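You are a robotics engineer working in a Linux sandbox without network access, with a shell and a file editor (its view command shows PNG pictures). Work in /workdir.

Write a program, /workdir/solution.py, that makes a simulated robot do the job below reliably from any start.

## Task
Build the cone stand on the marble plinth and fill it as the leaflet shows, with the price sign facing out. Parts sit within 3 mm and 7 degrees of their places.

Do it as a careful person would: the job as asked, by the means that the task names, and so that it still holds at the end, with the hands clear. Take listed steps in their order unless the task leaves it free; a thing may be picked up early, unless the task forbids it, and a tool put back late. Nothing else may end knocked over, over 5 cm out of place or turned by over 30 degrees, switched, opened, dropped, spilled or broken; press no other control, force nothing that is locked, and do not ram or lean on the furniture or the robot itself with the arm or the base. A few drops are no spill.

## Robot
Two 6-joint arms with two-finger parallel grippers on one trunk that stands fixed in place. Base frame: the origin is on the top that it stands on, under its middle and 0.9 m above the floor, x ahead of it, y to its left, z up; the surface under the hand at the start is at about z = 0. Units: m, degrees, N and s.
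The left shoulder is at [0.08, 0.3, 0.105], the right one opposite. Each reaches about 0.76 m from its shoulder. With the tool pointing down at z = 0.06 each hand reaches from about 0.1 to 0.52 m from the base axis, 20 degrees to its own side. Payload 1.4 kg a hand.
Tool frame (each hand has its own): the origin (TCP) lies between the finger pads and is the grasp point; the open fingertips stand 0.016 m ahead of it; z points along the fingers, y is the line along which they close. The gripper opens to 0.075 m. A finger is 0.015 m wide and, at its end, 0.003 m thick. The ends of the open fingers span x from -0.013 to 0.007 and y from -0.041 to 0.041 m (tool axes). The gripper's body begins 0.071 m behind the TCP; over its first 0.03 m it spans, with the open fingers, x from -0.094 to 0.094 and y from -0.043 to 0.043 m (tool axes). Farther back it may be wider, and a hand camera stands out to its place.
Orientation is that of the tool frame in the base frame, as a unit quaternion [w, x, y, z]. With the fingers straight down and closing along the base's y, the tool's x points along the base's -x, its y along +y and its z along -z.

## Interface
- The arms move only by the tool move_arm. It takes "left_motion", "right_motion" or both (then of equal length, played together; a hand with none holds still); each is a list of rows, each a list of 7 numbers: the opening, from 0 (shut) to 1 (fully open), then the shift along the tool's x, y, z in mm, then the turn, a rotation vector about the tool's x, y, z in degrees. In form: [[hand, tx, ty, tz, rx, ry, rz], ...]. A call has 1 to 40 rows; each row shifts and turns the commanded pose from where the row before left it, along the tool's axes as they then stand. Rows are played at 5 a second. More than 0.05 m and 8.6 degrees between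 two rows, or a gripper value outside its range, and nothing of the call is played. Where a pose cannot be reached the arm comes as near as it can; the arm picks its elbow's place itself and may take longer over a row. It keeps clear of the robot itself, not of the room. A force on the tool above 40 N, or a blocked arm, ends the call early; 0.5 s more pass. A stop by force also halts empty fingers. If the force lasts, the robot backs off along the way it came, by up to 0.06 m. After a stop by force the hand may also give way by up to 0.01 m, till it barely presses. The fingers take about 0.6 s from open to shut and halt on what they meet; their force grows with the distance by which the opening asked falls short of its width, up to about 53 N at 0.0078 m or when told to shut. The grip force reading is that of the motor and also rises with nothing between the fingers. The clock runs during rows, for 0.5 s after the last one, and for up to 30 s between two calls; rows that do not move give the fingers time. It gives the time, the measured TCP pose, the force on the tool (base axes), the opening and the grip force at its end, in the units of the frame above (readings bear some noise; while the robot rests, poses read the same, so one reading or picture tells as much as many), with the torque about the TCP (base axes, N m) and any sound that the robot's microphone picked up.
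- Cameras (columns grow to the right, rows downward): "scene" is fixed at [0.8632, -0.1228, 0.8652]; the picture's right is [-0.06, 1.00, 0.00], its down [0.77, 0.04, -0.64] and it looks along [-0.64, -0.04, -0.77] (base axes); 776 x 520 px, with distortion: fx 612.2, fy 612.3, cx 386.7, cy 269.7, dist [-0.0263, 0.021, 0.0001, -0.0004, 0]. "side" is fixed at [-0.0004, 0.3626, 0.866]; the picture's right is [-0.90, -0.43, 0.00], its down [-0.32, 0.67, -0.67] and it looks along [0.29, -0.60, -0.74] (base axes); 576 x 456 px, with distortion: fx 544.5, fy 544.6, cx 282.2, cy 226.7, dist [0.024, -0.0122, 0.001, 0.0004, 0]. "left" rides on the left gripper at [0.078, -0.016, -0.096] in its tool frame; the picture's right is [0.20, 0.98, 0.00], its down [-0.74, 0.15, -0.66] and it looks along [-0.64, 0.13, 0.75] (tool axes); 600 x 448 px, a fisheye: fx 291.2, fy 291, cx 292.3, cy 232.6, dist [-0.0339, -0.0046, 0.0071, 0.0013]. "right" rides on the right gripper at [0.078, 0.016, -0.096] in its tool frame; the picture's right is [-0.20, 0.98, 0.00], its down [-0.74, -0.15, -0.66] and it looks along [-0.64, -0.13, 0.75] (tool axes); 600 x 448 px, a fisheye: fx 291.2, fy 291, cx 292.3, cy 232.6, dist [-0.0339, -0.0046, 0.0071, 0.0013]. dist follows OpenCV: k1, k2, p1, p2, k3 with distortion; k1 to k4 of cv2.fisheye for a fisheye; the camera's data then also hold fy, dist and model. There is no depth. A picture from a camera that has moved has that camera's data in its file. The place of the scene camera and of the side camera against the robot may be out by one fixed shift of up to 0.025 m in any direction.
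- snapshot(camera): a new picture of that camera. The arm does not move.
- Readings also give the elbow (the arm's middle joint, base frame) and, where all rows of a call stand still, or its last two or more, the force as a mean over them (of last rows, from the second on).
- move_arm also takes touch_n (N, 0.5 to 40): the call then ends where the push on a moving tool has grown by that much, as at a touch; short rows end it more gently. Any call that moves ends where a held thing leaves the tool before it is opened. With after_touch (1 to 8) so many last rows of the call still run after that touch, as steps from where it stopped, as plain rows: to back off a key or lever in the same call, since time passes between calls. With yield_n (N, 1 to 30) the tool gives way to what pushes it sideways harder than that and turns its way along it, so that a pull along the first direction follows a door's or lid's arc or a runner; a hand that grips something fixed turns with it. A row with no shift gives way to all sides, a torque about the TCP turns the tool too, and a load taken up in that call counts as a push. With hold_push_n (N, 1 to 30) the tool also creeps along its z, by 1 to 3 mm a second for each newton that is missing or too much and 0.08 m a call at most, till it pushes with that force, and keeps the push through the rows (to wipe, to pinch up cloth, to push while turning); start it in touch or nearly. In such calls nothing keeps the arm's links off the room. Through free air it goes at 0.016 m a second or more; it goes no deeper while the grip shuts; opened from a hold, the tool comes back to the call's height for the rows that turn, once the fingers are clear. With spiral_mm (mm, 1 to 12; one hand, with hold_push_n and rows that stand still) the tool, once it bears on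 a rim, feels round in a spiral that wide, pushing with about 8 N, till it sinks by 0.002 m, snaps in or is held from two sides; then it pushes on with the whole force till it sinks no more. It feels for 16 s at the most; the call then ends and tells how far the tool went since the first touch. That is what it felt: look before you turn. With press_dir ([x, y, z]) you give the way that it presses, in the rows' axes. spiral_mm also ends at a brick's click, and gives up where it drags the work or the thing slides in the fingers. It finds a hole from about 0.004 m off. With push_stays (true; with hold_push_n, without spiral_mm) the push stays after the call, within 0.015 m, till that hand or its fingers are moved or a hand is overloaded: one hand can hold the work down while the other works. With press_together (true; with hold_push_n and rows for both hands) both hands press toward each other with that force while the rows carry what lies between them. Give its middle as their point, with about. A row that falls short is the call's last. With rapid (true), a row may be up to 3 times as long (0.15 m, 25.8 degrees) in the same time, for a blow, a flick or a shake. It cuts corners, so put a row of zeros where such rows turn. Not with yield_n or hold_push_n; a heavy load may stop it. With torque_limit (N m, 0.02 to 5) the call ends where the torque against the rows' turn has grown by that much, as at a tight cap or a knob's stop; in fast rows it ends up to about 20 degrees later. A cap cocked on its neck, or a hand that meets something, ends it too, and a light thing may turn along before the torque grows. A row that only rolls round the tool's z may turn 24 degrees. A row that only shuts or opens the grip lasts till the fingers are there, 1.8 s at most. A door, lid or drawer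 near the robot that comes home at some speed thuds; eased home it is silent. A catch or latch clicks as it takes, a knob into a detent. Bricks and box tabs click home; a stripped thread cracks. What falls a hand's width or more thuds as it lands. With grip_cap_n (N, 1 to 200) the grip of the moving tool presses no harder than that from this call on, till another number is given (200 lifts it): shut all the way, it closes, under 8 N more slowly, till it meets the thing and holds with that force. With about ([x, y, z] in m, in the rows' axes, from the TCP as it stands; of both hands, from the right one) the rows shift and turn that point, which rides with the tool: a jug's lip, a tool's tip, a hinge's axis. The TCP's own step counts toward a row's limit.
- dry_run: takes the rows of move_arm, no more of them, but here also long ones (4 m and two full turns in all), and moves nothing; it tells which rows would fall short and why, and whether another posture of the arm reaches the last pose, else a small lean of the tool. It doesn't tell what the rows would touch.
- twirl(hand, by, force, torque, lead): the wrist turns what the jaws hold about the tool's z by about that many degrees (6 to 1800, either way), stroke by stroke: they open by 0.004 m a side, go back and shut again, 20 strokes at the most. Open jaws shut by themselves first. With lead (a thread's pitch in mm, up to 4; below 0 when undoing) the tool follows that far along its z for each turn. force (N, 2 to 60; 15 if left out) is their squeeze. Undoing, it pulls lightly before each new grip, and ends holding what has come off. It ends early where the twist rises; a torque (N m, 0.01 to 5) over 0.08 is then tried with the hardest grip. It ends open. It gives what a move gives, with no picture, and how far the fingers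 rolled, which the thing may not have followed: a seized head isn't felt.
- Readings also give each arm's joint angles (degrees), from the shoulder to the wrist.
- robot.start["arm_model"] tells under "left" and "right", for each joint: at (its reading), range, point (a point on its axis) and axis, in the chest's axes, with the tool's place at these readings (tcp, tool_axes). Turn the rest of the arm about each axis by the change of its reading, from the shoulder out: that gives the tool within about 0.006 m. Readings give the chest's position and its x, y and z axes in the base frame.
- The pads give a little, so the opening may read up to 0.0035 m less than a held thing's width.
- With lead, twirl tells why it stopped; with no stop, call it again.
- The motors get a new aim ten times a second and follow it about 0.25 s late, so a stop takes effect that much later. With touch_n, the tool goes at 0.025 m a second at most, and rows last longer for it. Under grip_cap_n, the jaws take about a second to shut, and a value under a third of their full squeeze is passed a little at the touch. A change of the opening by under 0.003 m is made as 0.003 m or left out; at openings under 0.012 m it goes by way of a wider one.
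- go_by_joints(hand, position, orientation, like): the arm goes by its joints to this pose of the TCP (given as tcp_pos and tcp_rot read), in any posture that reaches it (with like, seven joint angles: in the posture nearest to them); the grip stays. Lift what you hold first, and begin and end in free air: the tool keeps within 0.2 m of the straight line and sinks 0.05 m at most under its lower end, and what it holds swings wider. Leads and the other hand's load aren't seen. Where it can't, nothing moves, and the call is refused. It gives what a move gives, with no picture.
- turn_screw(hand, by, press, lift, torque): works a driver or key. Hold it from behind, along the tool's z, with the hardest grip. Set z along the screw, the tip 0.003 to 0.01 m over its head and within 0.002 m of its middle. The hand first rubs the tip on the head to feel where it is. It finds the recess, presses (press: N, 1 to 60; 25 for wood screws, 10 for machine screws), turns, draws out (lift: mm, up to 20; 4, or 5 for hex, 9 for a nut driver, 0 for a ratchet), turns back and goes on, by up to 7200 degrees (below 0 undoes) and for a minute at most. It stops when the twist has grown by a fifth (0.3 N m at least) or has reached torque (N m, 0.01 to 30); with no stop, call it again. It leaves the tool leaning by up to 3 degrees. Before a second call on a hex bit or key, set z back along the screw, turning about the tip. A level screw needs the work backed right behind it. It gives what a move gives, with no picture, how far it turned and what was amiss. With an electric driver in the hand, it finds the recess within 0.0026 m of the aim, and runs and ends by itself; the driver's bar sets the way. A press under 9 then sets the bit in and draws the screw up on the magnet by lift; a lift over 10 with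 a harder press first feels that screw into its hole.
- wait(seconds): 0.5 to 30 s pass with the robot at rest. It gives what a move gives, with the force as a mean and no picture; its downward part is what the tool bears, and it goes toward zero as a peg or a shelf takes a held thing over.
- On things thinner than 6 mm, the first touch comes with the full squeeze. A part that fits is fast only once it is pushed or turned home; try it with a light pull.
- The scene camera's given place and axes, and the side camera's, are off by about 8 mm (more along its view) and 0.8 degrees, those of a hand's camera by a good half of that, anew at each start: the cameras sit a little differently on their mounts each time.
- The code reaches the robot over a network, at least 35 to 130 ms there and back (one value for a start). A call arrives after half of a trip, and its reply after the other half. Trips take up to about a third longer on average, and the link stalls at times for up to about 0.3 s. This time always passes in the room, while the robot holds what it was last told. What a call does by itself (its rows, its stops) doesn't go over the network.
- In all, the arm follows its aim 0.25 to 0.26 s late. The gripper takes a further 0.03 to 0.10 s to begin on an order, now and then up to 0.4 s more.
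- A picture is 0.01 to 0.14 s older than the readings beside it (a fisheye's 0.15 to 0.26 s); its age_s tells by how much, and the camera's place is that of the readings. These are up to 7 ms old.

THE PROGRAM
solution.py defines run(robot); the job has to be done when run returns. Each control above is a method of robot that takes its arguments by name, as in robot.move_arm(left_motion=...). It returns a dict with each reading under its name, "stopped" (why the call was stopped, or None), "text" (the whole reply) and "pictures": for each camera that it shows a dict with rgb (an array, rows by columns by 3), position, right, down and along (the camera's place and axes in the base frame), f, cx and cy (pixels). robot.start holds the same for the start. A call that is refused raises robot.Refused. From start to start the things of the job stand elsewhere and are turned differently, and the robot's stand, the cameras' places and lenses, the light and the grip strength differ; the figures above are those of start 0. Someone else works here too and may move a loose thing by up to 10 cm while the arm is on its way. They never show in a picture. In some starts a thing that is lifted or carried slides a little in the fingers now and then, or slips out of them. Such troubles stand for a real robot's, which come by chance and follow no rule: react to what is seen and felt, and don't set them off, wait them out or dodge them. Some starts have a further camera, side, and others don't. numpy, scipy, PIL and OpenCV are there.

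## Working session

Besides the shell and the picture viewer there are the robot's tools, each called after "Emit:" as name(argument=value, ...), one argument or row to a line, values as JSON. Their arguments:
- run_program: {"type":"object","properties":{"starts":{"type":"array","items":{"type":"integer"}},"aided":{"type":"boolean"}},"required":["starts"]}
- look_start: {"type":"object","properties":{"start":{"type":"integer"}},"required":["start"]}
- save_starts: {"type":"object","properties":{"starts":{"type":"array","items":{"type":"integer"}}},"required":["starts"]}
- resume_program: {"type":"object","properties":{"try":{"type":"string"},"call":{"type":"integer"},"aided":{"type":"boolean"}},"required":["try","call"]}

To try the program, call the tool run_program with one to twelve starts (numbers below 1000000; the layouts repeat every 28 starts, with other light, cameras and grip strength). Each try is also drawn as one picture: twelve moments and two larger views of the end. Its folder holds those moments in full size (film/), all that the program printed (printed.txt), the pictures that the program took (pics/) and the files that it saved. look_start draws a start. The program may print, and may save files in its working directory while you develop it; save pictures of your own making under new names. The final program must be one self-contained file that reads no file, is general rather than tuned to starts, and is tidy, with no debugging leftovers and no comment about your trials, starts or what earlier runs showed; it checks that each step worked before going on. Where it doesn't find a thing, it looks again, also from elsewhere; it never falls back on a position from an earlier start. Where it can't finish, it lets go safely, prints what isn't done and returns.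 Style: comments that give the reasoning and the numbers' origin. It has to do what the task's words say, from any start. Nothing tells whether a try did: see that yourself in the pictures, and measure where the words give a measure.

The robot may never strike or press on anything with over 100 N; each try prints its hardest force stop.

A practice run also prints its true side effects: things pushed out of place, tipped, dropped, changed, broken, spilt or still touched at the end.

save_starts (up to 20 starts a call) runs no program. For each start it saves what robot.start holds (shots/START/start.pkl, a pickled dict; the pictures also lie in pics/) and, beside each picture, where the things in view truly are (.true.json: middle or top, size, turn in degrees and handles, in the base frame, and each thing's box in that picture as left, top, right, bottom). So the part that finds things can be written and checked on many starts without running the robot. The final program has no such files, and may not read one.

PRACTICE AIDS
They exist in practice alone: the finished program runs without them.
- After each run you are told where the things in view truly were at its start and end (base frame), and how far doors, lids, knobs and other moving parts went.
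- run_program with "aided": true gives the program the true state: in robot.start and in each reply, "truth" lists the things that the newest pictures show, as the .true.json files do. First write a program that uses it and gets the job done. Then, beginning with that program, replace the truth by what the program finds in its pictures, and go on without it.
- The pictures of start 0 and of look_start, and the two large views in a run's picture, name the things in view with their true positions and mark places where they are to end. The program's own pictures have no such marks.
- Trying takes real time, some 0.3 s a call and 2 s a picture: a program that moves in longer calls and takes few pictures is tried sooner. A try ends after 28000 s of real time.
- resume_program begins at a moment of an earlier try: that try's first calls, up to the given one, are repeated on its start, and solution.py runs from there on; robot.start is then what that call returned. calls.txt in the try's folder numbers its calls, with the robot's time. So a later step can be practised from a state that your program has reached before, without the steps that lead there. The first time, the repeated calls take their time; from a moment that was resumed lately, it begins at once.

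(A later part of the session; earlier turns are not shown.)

```bash
cd /workdir && cat src/p4*.py
```

```text
# ---------------------------------------------------------------- seeing

def ramp(value, low, high):
    return np.clip((value - low) / (high - low), 0, 1)


class Picture:
    """A picture, with a map from 0 to about 1 for each colour of the things."""
    CLEAR_DROP = 0.3  # a fall in a colour map that surely is an edge
    EDGE_NOISE = 0.8  # px; more than one sample's scatter, since neighbours err together

    def __init__(self, camera, rgb):
        self.camera, self.claimed, self.to_crease = camera, None, None
        rgb = rgb.astype(np.float32)
        high, low = rgb.max(2), rgb.min(2)
        grey = rgb[(high > 60) & (high < 250) & (high - low < 0.16 * high)]  # steel, floor, marble
        self.rgb = rgb * (grey.mean() / grey.mean(0)) if len(grey) > 2000 else rgb
        smooth = cv2.GaussianBlur(self.rgb, (0, 0), 0.7)
        high, low = smooth.max(2), smooth.min(2)
        r, g, b = np.moveaxis(smooth / (high + 8)[..., None], -1, 0)
        level = max(np.percentile(low, 93), 150)
        self.colours = np.stack([
            ramp(np.log((low + 8) / level), -1.5, 0.3) * 1.3,
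            1 - ramp(high / level, 0.15, 0.55),
            ramp(r - g, 0.04, 0.15) * ramp(g - b, 0.03, 0.16) * ramp(g - b, 0.43, 0.33),
            ramp(r - g, 0.06, 0.16) * ramp(r - g, 0.55, 0.45) * ramp(g - b, 0.08, 0.01) * ramp(high / level, 0.15, 0.3),
            ramp(r - g, 0.42, 0.58) * ramp(g - b, 0.2, 0.1),
            ramp(g - b, 0.3, 0.45) * ramp(r - g, 0.42, 0.3) * ramp(r - g, -0.08, 0.04),
            ramp(g - r, 0.12, 0.35) * ramp(g - b, 0.05, 0.2)], -1).astype(np.float32)

    def without(self, points):
        """A copy for finding a thing on its own colour, as wood on wood. Other things claim the
        edges through these points of the camera's frame. All other creases count as edges: changes
        of shade that are steeper over 1 px than over 3 px, unlike wood grain and soft shadows."""
        other, claimed = copy.copy(self), np.zeros(self.rgb.shape[:2], np.uint8)
        radii = 2 + self.camera.focal[0] / norm(points, axis=1)  # 2 px and 1 mm
        for pixel, radius in zip(np.rint(self.camera.project(points)).astype(int).tolist(), radii):
            cv2.circle(claimed, pixel, round(radius), 1, -1)
        shade = np.log(norm(self.rgb, axis=2) + 60)
        fine, coarse = (np.hypot(*np.gradient(cv2.GaussianBlur(shade, (0, 0), blur))) for blur in (0.7, 2.5))
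        other.claimed = claimed
        other.to_crease = cv2.distanceTransform(claimed | (fine - 1.2 * coarse < 0.014), cv2.DIST_L2, 3)
        return other

    def index(self, points):
        """The rows and columns at points of the camera's frame, and which are inside the picture."""
        pixels = self.camera.project(points)
        inside = self.camera.covers(pixels)
        u, v = np.moveaxis(np.where(inside[..., None], pixels + 0.5, 0).astype(int), -1, 0)
        return v, u, inside

    def colour_at(self, points, colours):
        """The colour maps at points of the camera's frame; NaN outside the picture."""
        v, u, inside = self.index(points)
        return np.where(inside, self.colours[v, u, colours], np.nan)

    def contrast(self, shape, poses, width, pick):
        """For many poses at once: how much of the outline has its colour inside, and not outside,
        at a distance of so many pixels."""
        eye = inv(poses)[..., :3, 3]
        points, across, showing = shape.outline(eye, pick)
        step = across * (width / self.camera.focal[0] * norm(points - eye[..., None, :], axis=-1))[..., None]
        inner, outer = (self.colour_at(moved(poses, points + way * step), shape.colours[pick])
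                        for way in (-1, 1))
        scores = np.clip((inner - outer) / (2 * self.CLEAR_DROP), -0.5, 1)
        if self.claimed is not None:
            at = self.index(moved(poses, points))[:2]
            creased = np.clip(1 - self.to_crease[at] / width, 0, 1)
            scores = np.where(inner > 0.5, np.maximum(scores * ~self.claimed[at].astype(bool), creased), scores)
        return np.nansum(scores * showing, -1)

    def edge_offsets(self, points, steps, colours, reach):
        """How many steps from each point its edge lies (NaN if none is within reach), and
        whether its colour is there before the point, and beyond it.

        The colour map picks the edge, or else, as for wood before wood, a sharp change of shade.
        The picture's own steepest change then places it finely."""
        offsets = np.arange(-reach - 2, reach + 2.1, 0.5)
        pixels = self.camera.project(points[:, None] + offsets[:, None] * steps[:, None])
        rows = np.arange(len(points))
        profile = np.zeros(pixels.shape[:2], np.float32)
        for colour in np.unique(colours):
            profile[colours == colour] = cv2.remap(self.colours[..., colour], pixels[colours == colour],
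                                                   None, cv2.INTER_LINEAR)
        shades = cv2.remap(self.rgb, pixels, None, cv2.INTER_CUBIC)
        change = norm(shades[:, :-2] - shades[:, 2:], axis=-1)
        sharpness = change[:, 2:-2] / (norm(shades[:, 3:-3], axis=-1) + 60) * (profile[:, :-6] > 0.5)
        drop = np.maximum(profile[:, :-6] - profile[:, 6:], np.minimum(sharpness * 2.2, 0.6 * self.CLEAR_DROP + sharpness / 10))
        best = np.argmax(drop * np.exp(-0.5 * (offsets[3:-3] / reach) ** 2), 1)
        near = np.clip(best[:, None] + 2 + np.arange(-2, 3), 1, change.shape[1] - 2)
        peak = near[rows, change[rows[:, None], near].argmax(1)]
        before, at, after = (change[rows, peak + i] for i in (-1, 0, 1))
        fine = np.clip(0.5 * (before - after) / np.minimum(before - 2 * at + after, -1e-3), -1, 1)
        found = drop[rows, best] > 0.35 * self.CLEAR_DROP
        return (np.where(found, offsets[peak + 1] + 0.5 * fine, np.nan),
                profile[:, offsets < 0].max(1) > 0.4, profile[:, offsets > 1].min(1) > 0.4)


def edge_jacobian(camera, points, across, eye):
    """How many pixels each edge sample moves across itself for a step of the thing."""
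    return np.c_[across, np.cross(points, across)] * (camera.focal[0] / norm(points - eye, axis=1))[:, None]


class Fit:
    """A shape's outline fitted to a picture, from an expected pose in the camera's frame.

    pose, information: the result, and how well the picture alone fixes it.
    expected, matched: how many samples should show, and how many of these lie on an edge.
    blind: how many of the others have the thing's colour on both sides, and so tell little.
    absent: the share of all that lacks this colour.
    convincing: those samples match that tell the shape's size, as they must for a new find."""

    def __init__(self, picture, shape, expected_pose, cov, visible):
        self.picture, self.shape = picture, shape
        self.pose, self.information = expected_pose, np.zeros((6, 6))
        self.matched, self.blind, self.absent, self.convincing = 0, 0, 1, False
        self.pick = visible(expected_pose)
        if len(self.pick) >= 12:
            self.scatter(cov)
            self.pick = visible(self.pose)
        self.expected = len(self.pick)
        if self.expected >= 12:
            self.refine(expected_pose, inv(cov))

    @property
    def share(self):
        return self.matched / max(self.expected - self.blind / 2, 12)

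    def edges(self):
        eye = inv(self.pose)[:3, 3]
        points, across, showing = self.shape.outline(eye, self.pick)
        return points, across, showing, edge_jacobian(self.picture.camera, points, across, eye)

    def scatter(self, cov):
        """Tries many poses and closes in on the best, until the outline is within a pixel or two."""
        J, pick = self.edges()[3], self.pick[::len(self.pick) // 90 + 1]
        weight, mean = inv(cov), np.zeros(6)
        for _ in range(8):
            blur = np.sqrt(dot(J @ cov, J).mean())
            if blur < 1.2:
                break
            steps = RANDOM.multivariate_normal(mean, 1.5 * cov, int(min(150 * blur, 1500)), method='cholesky')
            scores = self.picture.contrast(self.shape, self.pose @ motion(steps), np.clip(0.6 * blur, 1.5, 7), pick)
            best = steps[np.argsort(0.25 * dot(steps @ weight, steps) - scores)[:16]]
            mean, cov = best.mean(0), 0.9 * np.cov(best.T) + 0.05 * cov
        self.pose = self.pose @ motion(mean)

    def refine(self, expected_pose, weight):
        """Robust least squares on the edges' offsets. Two more unknowns widen the whole outline,
        which would otherwise pass for nearness: blur, by about 0.3 px, and the shade round a dark
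        patch, by about 0.6 mm."""
        prior = np.eye(8)
        prior[:6, :6] = weight
        for reach in (5, 4, 3, 2, 2):
            points, across, showing, J = self.edges()
            px_per_mm, colours = norm(J[:, :3], axis=1), self.shape.colours[self.pick]
            steps = across / px_per_mm[:, None] @ self.pose[:3, :3].T
            offsets, inside, outside = self.picture.edge_offsets(moved(self.pose, points), steps, colours, reach)
            found = showing & ~np.isnan(offsets)
            shade = 0.6 * px_per_mm * (colours == DARK) * dot(across, self.shape.edges[self.pick, 6:9])
            J, offsets = np.c_[J, np.full(len(J), 0.3), shade][found], offsets[found]
            pull, step = prior @ np.r_[step_between(self.pose, expected_pose), 0, 0], np.zeros(8)
            for scale in np.array([2, 1, 0.6, 0.5]) * max(1, reach / 2.5):
                trust = 1 / (1 + ((offsets - J @ step) / scale) ** 2) / Picture.EDGE_NOISE ** 2
                normal = (J.T * trust) @ J
                step = np.linalg.solve(normal + prior, J.T @ (trust * offsets) + pull)
            self.pose = self.pose @ motion(step[:6])
        found[found] = abs(offsets - J @ step) < np.hypot(1, J[:, 7])
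        telling = self.shape.telling[self.pick]
        self.convincing = (found & telling).sum() >= max(0.55 * telling.sum(), 9)
        self.matched, self.blind, self.absent = found.sum(), (inside & outside & ~found).sum(), 1 - inside.mean()
        sharp = normal[:6, :6] - normal[:6, 6:] @ np.linalg.solve((normal + prior)[6:, 6:], normal[6:, :6])
        self.information = np.linalg.solve(np.eye(6) + sharp @ self.shape.roughness, sharp)
        # The filter has its own prior, so it gets the pose with this fit's prior taken out again.
        away = step_between(expected_pose, self.pose)
        self.seen = self.pose @ motion(np.linalg.solve(sharp + 0.05 * weight, weight @ away))


class Scene:
    """Everything on the table: the two arms and the things, known or not yet."""
    POLE = np.array([(0, 0, z, 50 if z < 100 else 25) for z in range(25, 700, 35)], float)
    SELF_GAP = 25
    TABLE = np.array([[60, -760], [640, 660]])  # where things may be: what the arms can reach

    def __init__(self, start):
        self.belief = Belief()
        self.arms = [Arm(self.belief, side, start) for side in ('right', 'left')]
        self.overview = FixedCamera(self.belief, 'scene', start['pictures']['scene'])
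        self.things, self.keep_out = [], []

    def new(self, name, shape, flat=False):
        self.things.append(Thing(self.belief, name, shape, flat))
        return self.things[-1]

    def solids(self, without=()):
        return [(solid, thing.pose @ solid.frame) for thing in self.things
                if thing.known and thing not in without for solid in thing.shape.solids]

    def cargo(self, carrier):
        return [thing for thing in self.things if thing.carrier is carrier and thing.local is not None]

    def in_sight(self, camera, view, points, solids, balls):
        """Which points (base frame) the camera at this pose has in its picture and unhidden."""
        seen = camera.covers(camera.project(moved(inv(view), points)))
        eye = view[:3, 3]
        rays, centres = points[seen] - eye, balls[:, :3] - eye
        apart = norm(centres, axis=1) > balls[:, 3] + 25  # leaves out the camera's own housing
        along = np.clip(rays @ centres[apart].T / dot(rays, rays)[:, None], 0, 1)
        misses = norm(along[..., None] * rays[:, None] - centres[apart], axis=2) - balls[apart, 3]
        seen[seen] = misses.min(1) > 1.5
        for solid, frame in solids:
            if seen.any():
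                back = inv(frame)
                seen[seen] = ~solid.blocks(moved(back, eye[None])[0], moved(back, points[seen]))
        return seen

    def visible(self, camera, view, shape, T, solids, balls):
        """The numbers of the edge samples that show, of a shape at the pose T."""
        points, _, showing = shape.outline((inv(T) @ view)[:3, 3])
        own = [(solid, T @ solid.frame) for solid in shape.solids]
        return np.flatnonzero(showing)[self.in_sight(camera, view, moved(T, points[showing]), own + solids, balls)]

    def robot_balls(self):
        return np.vstack([arm.balls() for arm in self.arms] + [self.POLE])

    def fit(self, picture, thing, expected, cov):
        camera, solids, balls = picture.camera, self.solids([thing]), self.robot_balls()

        def visible(T):
            pick = self.visible(camera, camera.pose, thing.shape, camera.pose @ T, solids, balls)
            if picture.claimed is None:
                return pick
            return pick[picture.claimed[picture.index(moved(T, thing.shape.edges[pick, :3]))[:2]] == 0]

        return Fit(picture, thing.shape, expected, cov, visible)

    def sifted(self, picture, thing):
        """The picture without the other things' edges, for a loose part of the boards' or the plinth's colour."""
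        if thing.flat or thing.shape.colour not in (WOOD, WHITE):
            return picture
        camera = picture.camera
        points = np.vstack([np.zeros((0, 3))] + [moved(other.pose, other.shape.creases) for other in self.things
                                                 if other.is_sure and other is not thing])
        shown = self.in_sight(camera, camera.pose, points, self.solids([thing]), self.robot_balls())
        return picture.without(moved(inv(camera.pose), points[shown]))

    def clearance(self, balls, without):
        """The least distance from some balls to the things."""
        return min((solid.distance(moved(inv(frame), balls[:, :3])) - balls[:, 3]).min()
                   for solid, frame in self.solids(without))

    def study(self, picture, subjects=()):
        """Tracks the known things in a picture, and searches it for the others and for the missed.

        Returns the things that showed. A thing that merely fits badly counts as missed only if
        it is among the subjects of the picture, since chance views are often poor."""
        seen = set()
        for thing in self.things:
            if thing.known:
                thing.loosen(thing.leeway / (25 if thing.held else 80))  # keeps the filter open to news
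                if self.track(picture if thing.carrier else self.sifted(picture, thing), thing, thing in subjects):
                    seen.add(thing)
                    thing.misses, thing.confirmed = 0, True
        for thing in self.things:
            astray = thing.misses + (thing in subjects) > 1 or not (thing.confirmed or thing.carrier)
            if astray and not thing.held and self.detect(self.sifted(picture, thing), thing):
                for each in [thing, *self.cargo(thing)]:
                    each.misses, each.confirmed = 0, False
        return seen

    def track(self, picture, thing, insist):
        """Corrects the belief by a thing's outline near its believed place; True if it is there."""
        camera, belief = picture.camera, self.belief
        expected, cov = belief.doubt(camera, thing)
        if not camera.resolves(thing.shape, expected):
            return False
        fit = self.fit(picture, thing, expected, cov)
        if fit.expected < 20:
            return False
        if fit.share < 0.6 or belief.surprise(camera, thing, fit) > 25 or not (thing.confirmed or fit.convincing):
            enough = 30 if insist else max(0.4 * thing.shape.outline(inv(expected)[:3, 3])[2].sum(), 30)
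            if fit.expected < enough and not insist:
                return False
            enough = max(enough, fit.matched * (0.95 if fit.share > 0.7 else 1.2))  # only a better fit will do
            for times in (1, 3, 8)[:1 + insist + (insist and thing.held)]:  # it may have been nudged, or have slid
                wide = self.fit(picture, thing, expected, cov + thing.scatter(times * thing.leeway))
                if wide.convincing and wide.share > 0.7 and wide.matched >= enough:
                    thing.loosen(times * thing.leeway)
                    fit = wide
                    break
            else:
                thing.misses += fit.share < 0.45 and (insist or fit.absent > 0.6)
                return False
        belief.correct(camera, thing, fit)
        return True

    def detect(self, picture, thing):
        """Looks for a thing anywhere in a picture, and puts it there if it is found: in one of its
        seats, lying at rest or, if it has been seen before, also leaning on something."""
        camera, tries = picture.camera, []
        staying = self.fit(picture, thing, *self.belief.doubt(camera, thing)).matched if thing.known else 0
        for lean in (0, 20)[:1 + (not thing.flat and thing.last_place is not None)]:
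            guesses = self.guesses(picture, thing, lean)
            guesses += [seat.pose for seat in thing.seats if seat.carrier.known and not lean]
            # The outline may hardly tell the two ways round apart.
            guesses += [shift(*T[:3, 3]) @ HALF_TURN @ pose(T[:3, :3], np.zeros(3)) for T in guesses]
            tries += [(*self.weigh(picture, thing, T, 4 + lean / 3), T, lean) for T in guesses]
        for score, fit, T, lean in sorted(tries, key=lambda one: one[0] * (one[3] / 200 - 1))[:3]:  # leaning is rarer
            if score > 0 and fit.matched > 1.25 * staying:
                before = thing.carrier, thing.local, self.belief.cov.copy()
                thing.last_spot = thing.last_place
                thing.put(None, T, spread((100, 100, 0.1), (0.03, 0.03, 30)) if thing.flat
                          else spread((50, 50, 6 + lean / 3), (8 + lean / 2, 8 + lean / 2, 30)))
                if self.belief.surprise(camera, thing, fit) < 30:
                    self.belief.correct(camera, thing, fit)
                    return True
                thing.carrier, thing.local, self.belief.cov = before
        return False

    def weigh(self, picture, thing, guess, degrees):
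        """Fits a thing, and what it carries, near a guessed pose. Returns a score, which is above
        zero if it is there, and the fit."""
        camera, shape = picture.camera, thing.shape
        expected = inv(camera.pose) @ guess
        if not camera.resolves(shape, expected):
            return 0, None
        fit = self.fit(picture, thing, expected, np.diag(spread(degrees * (shape.size / 160 + 0.5), degrees) ** 2))
        whole = shape.outline(inv(fit.pose)[:3, 3])[2].sum()
        if not fit.convincing or fit.matched < max((0.6 if thing.flat else 0.74) * fit.expected, 0.4 * whole, 25):
            return 0, None
        pixels = camera.project(moved(fit.pose, fit.edges()[0]))
        breadth = np.sqrt(np.linalg.eigvalsh(np.cov(pixels.T))[0])  # seen edge-on, it would fit any straight edge
        if breadth < 3.5 + shape.size / 100 or not self.is_filled(picture, thing, fit):
            return 0, None
        fits = [fit] + [self.fit(picture, load, fit.pose @ load.local, np.diag(spread(1.5, 1) ** 2))
                        for load in self.cargo(thing)]
        matched, expected = sum(one.matched for one in fits), sum(one.expected for one in fits)
        return (2 * matched - expected) * (matched > 0.62 * expected), fit

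    def is_filled(self, picture, thing, fit):
        """Whether a fitted outline has the thing's colour all over, and is not that of its like."""
        camera = picture.camera
        points = moved(camera.pose @ fit.pose, thing.shape.balls[:, :3])
        for other in self.things:
            if other is not thing and other.known and not other.misses and other.shape.colour == thing.shape.colour:
                if norm(other.pose[:3, 3] - (camera.pose @ fit.pose)[:3, 3]) < 0.25 * min(thing.shape.size, other.shape.size):
                    return False
        points = points[self.in_sight(camera, camera.pose, points, self.solids([thing]), self.robot_balls())]
        colours = picture.colour_at(moved(inv(camera.pose), points), thing.shape.colour)
        return len(points) > 0 and (colours > 0.5).mean() > 0.5

    def guesses(self, picture, thing, lean):
        """Poses in which the thing may rest, leaning by about so many degrees; the likeliest first.

        Each guess puts a random point of the thing under a random pixel of its colour, most of
        them near where it last was. A few inner points weed out most guesses, the outline ranks
        the rest, and the best are varied once more."""
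        camera, shape, last = picture.camera, thing.shape, thing.last_place
        view, eye = camera.pose, camera.pose[:3, 3]
        levels = [0] if thing.flat else [0, BOARD_TOP] + [0, BOARD_TOP, HOLDER_TOP] * (last is not None)
        likely = picture.colours[..., shape.colour] > 0.75
        if picture.claimed is not None:
            likely &= picture.to_crease < 6
        pixels = np.argwhere(likely[::3, ::3])[:, ::-1] * 3
        rays = camera.rays(RANDOM.permutation(pixels)[:1500]) @ view[:3, :3].T
        rays = rays[rays[:, 2] < -0.1]
        spots = eye + rays * ((max(levels) + 25 - eye[2]) / rays[:, 2:])
        free = self.on_table(spots, last) & self.in_sight(camera, view, spots, self.solids([thing]), self.robot_balls())
        if free.sum() < 8:
            return []
        odds = free * (1 if last is None else 0.03 + np.exp(-(norm(spots[:, :2] - last, axis=1) / 170) ** 2))
        count = min(300 * free.sum(), 30000)
        body = RANDOM.permutation(shape.balls[:, :3])
        poses = (turn(Z, RANDOM.uniform(0, 2 * np.pi, count)) @ turn(X, RANDOM.normal(0, lean * DEG, count))
                 @ turn(Z, RANDOM.uniform(0, 2 * np.pi, count)) @ RANDOM.choice(shape.rests, count))
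        sunk = moved(poses, body[:30])[..., 2].min(1) if lean else 0
        poses[:, 2, 3] += RANDOM.choice(levels, count) - np.minimum(sunk, 0)
        anchors = moved(poses, RANDOM.choice(body, count)[:, None])[:, 0]
        rays = RANDOM.choice(rays, count, p=odds / odds.sum())
        poses[:, :3, 3] += eye + rays * ((anchors[:, 2:] - eye[2]) / rays[:, 2:]) - anchors
        poses = poses[self.on_table(poses[:, :3, 3], last) & camera.resolves(shape, inv(view) @ poses)]
        filled = np.nansum(picture.colour_at(moved(inv(view) @ poses, body[:16]), shape.colour) > 0.6, -1)
        poses = poses[np.argsort(-filled)[:6000]]
        width, pick = np.clip(shape.size / 30, 4, 9), slice(None, None, len(shape.edges) // 130 + 1)
        poses = poses[np.argsort(-picture.contrast(shape, inv(view) @ poses, width, pick))[:100]]
        if lean:
            poses = np.repeat(poses, 25, 0) @ motion(RANDOM.normal(0, spread(2, 500 / shape.size), (25 * len(poses), 6)))
            poses = poses[np.argsort(-picture.contrast(shape, inv(view) @ poses, 0.7 * width, pick))[:150]]
        guesses = []
        for T in poses:
            if all(norm(moved(T, body[:16]) - moved(other, body[:16]), axis=1).mean() > shape.size / 6
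                   for other in guesses):
                guesses.append(T)
        return guesses[:4]

    def on_table(self, points, last):
        """Which points are where things are laid out, or within a push and a roll of a last place."""
        inside = ((points[:, :2] > self.TABLE[0]) & (points[:, :2] < self.TABLE[1])).all(1)
        return inside if last is None else inside | (norm(points[:, :2] - last, axis=1) < 200)
```

```bash
cd /workdir && sed -n 105,292p src/p2*.py; echo -----; sed -n 1,10p src/p3*.py
```

```text
    ends = np.cumsum(lengths)
    count = max(int(ends[-1] / spacing), 8)
    arcs = (np.arange(count) + 0.5) * ends[-1] / count
    side = np.searchsorted(ends, arcs)
    along = unit(sides)
    points = ring[side] + along[side] * (arcs - ends[side] + lengths[side])[:, None]
    sharp = ring[dot(along, np.roll(along, 1, 0)) < 0.85]
    keep = norm(points[:, None] - sharp, axis=2).min(1, initial=9) > 1.2  # corners blur
    walls = np.c_[along[side, 1], -along[side, 0], np.zeros(count)] * (-1 if hole else 1)
    return np.c_[moved(frame, np.c_[points, np.full(count, level)]),
                 np.tile(face * frame[:3, 2], (count, 1)), walls @ frame[:3, :3].T,
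                 np.full(count, when), np.full(count, colour)][keep]


def solid_edges(solid, spacing, colour, rings=(0,), faces=(1, -1), when=SILHOUETTE):
    return np.vstack([ring_edges(solid.rings[ring], spacing, solid.frame, face * solid.thickness / 2,
                                 face, colour, when, hole=ring > 0)
                      for ring in rings for face in faces])


def corner_edges(solid, colour):
    """Samples on the short edges that run across a plate at its outer corners."""
    ring, R = solid.rings[0], solid.frame[:3, :3]
    along = unit(np.roll(ring, -1, 0) - ring)
    walls = np.c_[along[:, 1], -along[:, 0], np.zeros(len(ring))]
    before = np.roll(walls, 1, 0)
    return np.array([np.r_[moved(solid.frame, np.array([[*ring[i], level]]))[0], R @ before[i],
                           R @ unit(walls[i] - before[i] * dot(walls[i], before[i])), SILHOUETTE, colour]
                     for i in np.flatnonzero(np.cross(before, walls)[:, 2] > 0.7)
                     for level in (-solid.thickness / 5, solid.thickness / 5)])


class Shape:
    """What is known of a kind of thing.

    edges: the samples that are fitted to pictures; those that are telling fix its size.
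    creases: points along all edges of its solids, fitted or not.
    rests: the poses in which it lies or stands on a surface at z = 0.
    symmetries: the turns that leave it looking the same.
    roughness: how far (mm) even a perfect fit of this model may be off."""

    def __init__(self, colour, solids, edges, rests=(EYE,), symmetries=(EYE,), roughness=0.15):
        self.colour, self.solids = colour, solids
        self.size = norm(solids[0].high - solids[0].low)
        self.roughness = np.diag(spread(roughness, 1.5 * roughness / self.size / DEG) ** 2)
        self.edges = np.vstack(edges)
        self.when, self.colours = self.edges[:, 9:].T.astype(int)
        self.telling = np.ones(len(self.edges), bool)
        # An edge that runs away from the eye is short in the picture, so fewer of its samples count.
        self.dither = np.arange(len(self.edges)) * 0.618 % 1 * 0.7
        self.rests, self.symmetries = np.array(rests), np.array(symmetries)
        self.balls = solids[0].balls()
        self.creases = np.vstack([np.zeros((0, 3))] + [solid_edges(solid, 1.5, colour, range(len(solid.rings)))[:, :3]
                                                       for solid in solids if solid.thickness])

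    def outline(self, eye, pick=slice(None)):
        """The edge samples as seen from an eye in the shape's frame: their points, the directions
        across them that lead away from their colour, and whether they face the eye."""
        points, face, wall = np.split(self.edges[pick, :9], 3, 1)
        ray = unit(points - eye[..., None, :])
        a, b = dot(ray, face), dot(ray, wall)
        across = unit(abs(a)[..., None] * wall - (np.sign(a) * b)[..., None] * face)
        showing = np.choose(self.when[pick], [(a < 0) != (b < 0), np.where(b < 0, a >= 0, a < -0.25),
                                              a < -0.2, a < -0.04, (a > -0.04) & (b < 0)])
        return np.broadcast_to(points, ray.shape), across, showing & (np.hypot(a, b) > self.dither[pick])


class ConeShape(Shape):
    """A paper cone with a white band and snacks on top; z runs from the tip to the rim."""
    SLOPE, TIP, RIM, TOP = 0.2195, -66.5, 50.5, 66.5  # heights from the middle of the whole
    RIM_RADIUS = 28

    def __init__(self, colour):
        body = Solid([mirrored([(self.radius(self.TIP), self.TIP), (self.RIM_RADIUS, self.RIM),
                                (19, self.TOP)])], frame=ON_EDGE)
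        heights = np.r_[np.arange(self.TIP + 4, 31, 3.5), 42, 45, 48]
        flanks = np.zeros((2 * len(heights), 11))
        flanks[:, 2], flanks[:, 1], flanks[:, 10] = np.repeat(heights, 2), np.tile([1, -1], len(heights)), colour
        self.flank_count = len(flanks)
        lean = np.arctan(self.SLOPE)
        lying = shift(0, 0, self.radius(0) * np.cos(lean)) @ turn(Y, 90 * DEG - lean)
        hoops = [self.hoop(34, 1, colour), self.hoop(39, -1, colour), self.hoop(self.RIM, 1, colour),
                 self.hoop(self.RIM, 1, colour, WITHOUT_FACE)]
        super().__init__(colour, [body], [flanks, *hoops], [lying, shift(0, 0, -self.TIP)],
                         turn(Z, np.arange(0, 360, 15) * DEG), 0.5)
        self.telling[:self.flank_count] = False  # its flanks would fit a cone of any size

    def radius(self, height):
        return self.RIM_RADIUS + self.SLOPE * (height - self.RIM)

    def hoop(self, height, way, colour, when=WITH_FACE):
        """Samples on a circle where the paper's colour ends, going up (way = 1) or down."""
        out = np.c_[disc(1)[::2], np.zeros(32)]
        return np.c_[out * self.radius(height) + height * Z, unit(out - self.SLOPE * Z),
                     way * unit(out * self.SLOPE + Z), np.full(32, when), np.full(32, colour)]

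    def outline(self, eye, pick=slice(None)):
        """The two flanks run where the sight lines graze the cone, so they move with the eye."""
        points, across, showing = (np.array(part) for part in super().outline(eye, pick))
        flank = np.arange(len(self.edges))[pick] < self.flank_count
        side, height = self.edges[pick][flank][:, 1:3].T
        x, y, z = np.moveaxis(eye[..., None, :], -1, 0)
        cosine = self.radius(z) / np.maximum(np.hypot(x, y), 1e-6)
        angle = np.arctan2(y, x) + side * np.arccos(np.clip(cosine, -1, 1))
        out = np.stack([np.cos(angle), np.sin(angle), 0 * angle], -1)
        points[..., flank, :] = out * self.radius(height)[:, None] + np.outer(height, Z)
        across[..., flank, :] = unit(out - self.SLOPE * Z)
        showing[..., flank] = abs(cosine) < 0.9
        return points, across, showing


HALF_TURN = turn(Z, np.pi)
PLINTH_TOP = 22
SLOT_X, ROW_Y, CONE_PITCH, SIGN_Y = 115, 14, 68, -40  # the plinth's holes; the sign's side is -y
UPRIGHT_FOOT, UPRIGHT_SHOULDER = -30.25, 25.75  # heights of the upright's ledges above its middle
SIGN_FOOT = -12.25


def plinth_shape():
    body = Solid([oblong(270, 116, corner=4), oblong(24.8, 6.8, 0, SIGN_Y)]
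                 + [oblong(6.8, 40.8, x, ROW_Y) for x in (-SLOT_X, SLOT_X)]
                 + [disc(7, x, ROW_Y) for x in (-CONE_PITCH, 0, CONE_PITCH)],
                 PLINTH_TOP, shift(0, 0, PLINTH_TOP / 2))
    return Shape(WHITE, [body], [solid_edges(body, 9, WHITE, faces=[1], when=WITH_FACE),
                                 solid_edges(body, 4, WHITE, range(1, 7), [1], WITH_FACE)])


def upright_shape():
    along = np.linspace(-1, 1, 21)
    waist = np.c_[19.3 + 8.7 * along ** 2, np.linspace(UPRIGHT_FOOT, UPRIGHT_SHOULDER, 21)]
    body = Solid([mirrored([(20, -43.75), (20, UPRIGHT_FOOT), *waist, (14, UPRIGHT_SHOULDER), (14, 43.75)])],
                 6, ON_EDGE)
    return Shape(PINK, [body], [solid_edges(body, 2.5, PINK), corner_edges(body, PINK)],
                 [shift(0, 0, 3) @ ON_EDGE], [EYE, HALF_TURN])


def shelf_shape():
    body = Solid([oblong(260, 58, corner=10)] + [disc(21, x) for x in (-CONE_PITCH, 0, CONE_PITCH)]
                 + [oblong(6.8, 28.8, x) for x in (-SLOT_X, SLOT_X)], 8)
    return Shape(WHITE, [body], [solid_edges(body, 6, WHITE, range(4)),
                                 solid_edges(body, 4, WHITE, (4, 5), when=WITH_FACE)],
                 [shift(0, 0, 4)], [EYE, HALF_TURN, turn(X, np.pi), turn(Y, np.pi)])


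def sign_shape():
    """The text is on a black panel on the face that looks along -y. The panel's wooden frame is
    1.5 mm wide and looks black too in shade, so the middle of the frame serves as its edge.
    At a glancing angle, the varnish mirrors what lies beyond it."""
    body = Solid([mirrored([(12, -25.75), (12, SIGN_FOOT), (29, SIGN_FOOT), (29, 25.75)])], 6, ON_EDGE)
    wood = solid_edges(body, 2.2, WOOD, when=NOT_GLANCING)
    wood[(wood[:, 1] < 0) & (wood[:, 2] > SIGN_FOOT - 0.1), 9] = WITHOUT_FACE
    panel = ring_edges(oblong(56.5, 36.5, 0, 6.75), 2.2, ON_EDGE, 3, 1, DARK, EVEN_GLANCING)
    return Shape(WOOD, [body], [wood, corner_edges(body, WOOD), panel],
                 [shift(0, 0, 3) @ turn(X, way * 90 * DEG) for way in (1, -1)], roughness=0.25)


BOARD_TOP, HOLDER_TOP = 10, 24
RACK_X, RACK_HOLES, RACK_TOP = -30, (0, -85, 85), 60


def parts_board_shape():
    """A board with a slotted holder for the uprights and the sign, and two bearers for the shelf."""
    base = block((260, 280, BOARD_TOP), (0, 0, BOARD_TOP / 2))
    holder = Solid([oblong(50, 250, corner=3), oblong(26, 8, 0, 100), oblong(8, 42, 0, 10), oblong(8, 42, 0, -80)],
                   14, shift(70, 0, 17))
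    return Shape(WOOD, [base, holder] + [block((70, 10, 14), (-50, y, 17)) for y in (-95, 95)],
                 [solid_edges(base, 9, WOOD)], roughness=0.5)


def cone_board_shape():
    """A board with a rack, whose three holes look black."""
    base = block((260, 280, BOARD_TOP), (0, 0, BOARD_TOP / 2))
    rack = Solid([oblong(56, 250)] + [disc(14.5, 0, y) for y in RACK_HOLES], 50, shift(RACK_X, 0, 35))
    holes = [ring_edges(disc(14.5, RACK_X, y), 4, EYE, RACK_TOP, 1, DARK, WITH_FACE) for y in RACK_HOLES]
    return Shape(WOOD, [base, rack], [solid_edges(base, 9, WOOD)] + holes, roughness=0.5)


def leaflet_shape():
    """A card that leans back on a stand and faces -y."""
    card = Solid([oblong(420, 300, 0, 150)], 3, shift(0, -95.5, 5) @ turn(X, 60.3 * DEG))
    stand = Solid([[(-92, 0), (97, 0), (40, 225)]], 270, turn(Z, 90 * DEG) @ ON_EDGE)
    return Shape(WHITE, [card, stand], [solid_edges(card, 9, WHITE, faces=[1], when=WITH_FACE)], roughness=3)


def cap_shape():
    body = Solid([disc(16)], 14, shift(0, 0, 7))
    return Shape(WHITE, [body], [solid_edges(body, 2.5, WHITE)], roughness=1)

-----

# ---------------------------------------------------------------- what is believed

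class Belief:
    """A Kalman filter over the arms' errors and the things' poses.

    Each member keeps its own mean, takes corrections by nudge() and tells by sensitivity() how
    the filter's variables move it (as a motion in the base axes). The covariance is kept here."""

    def __init__(self):
```

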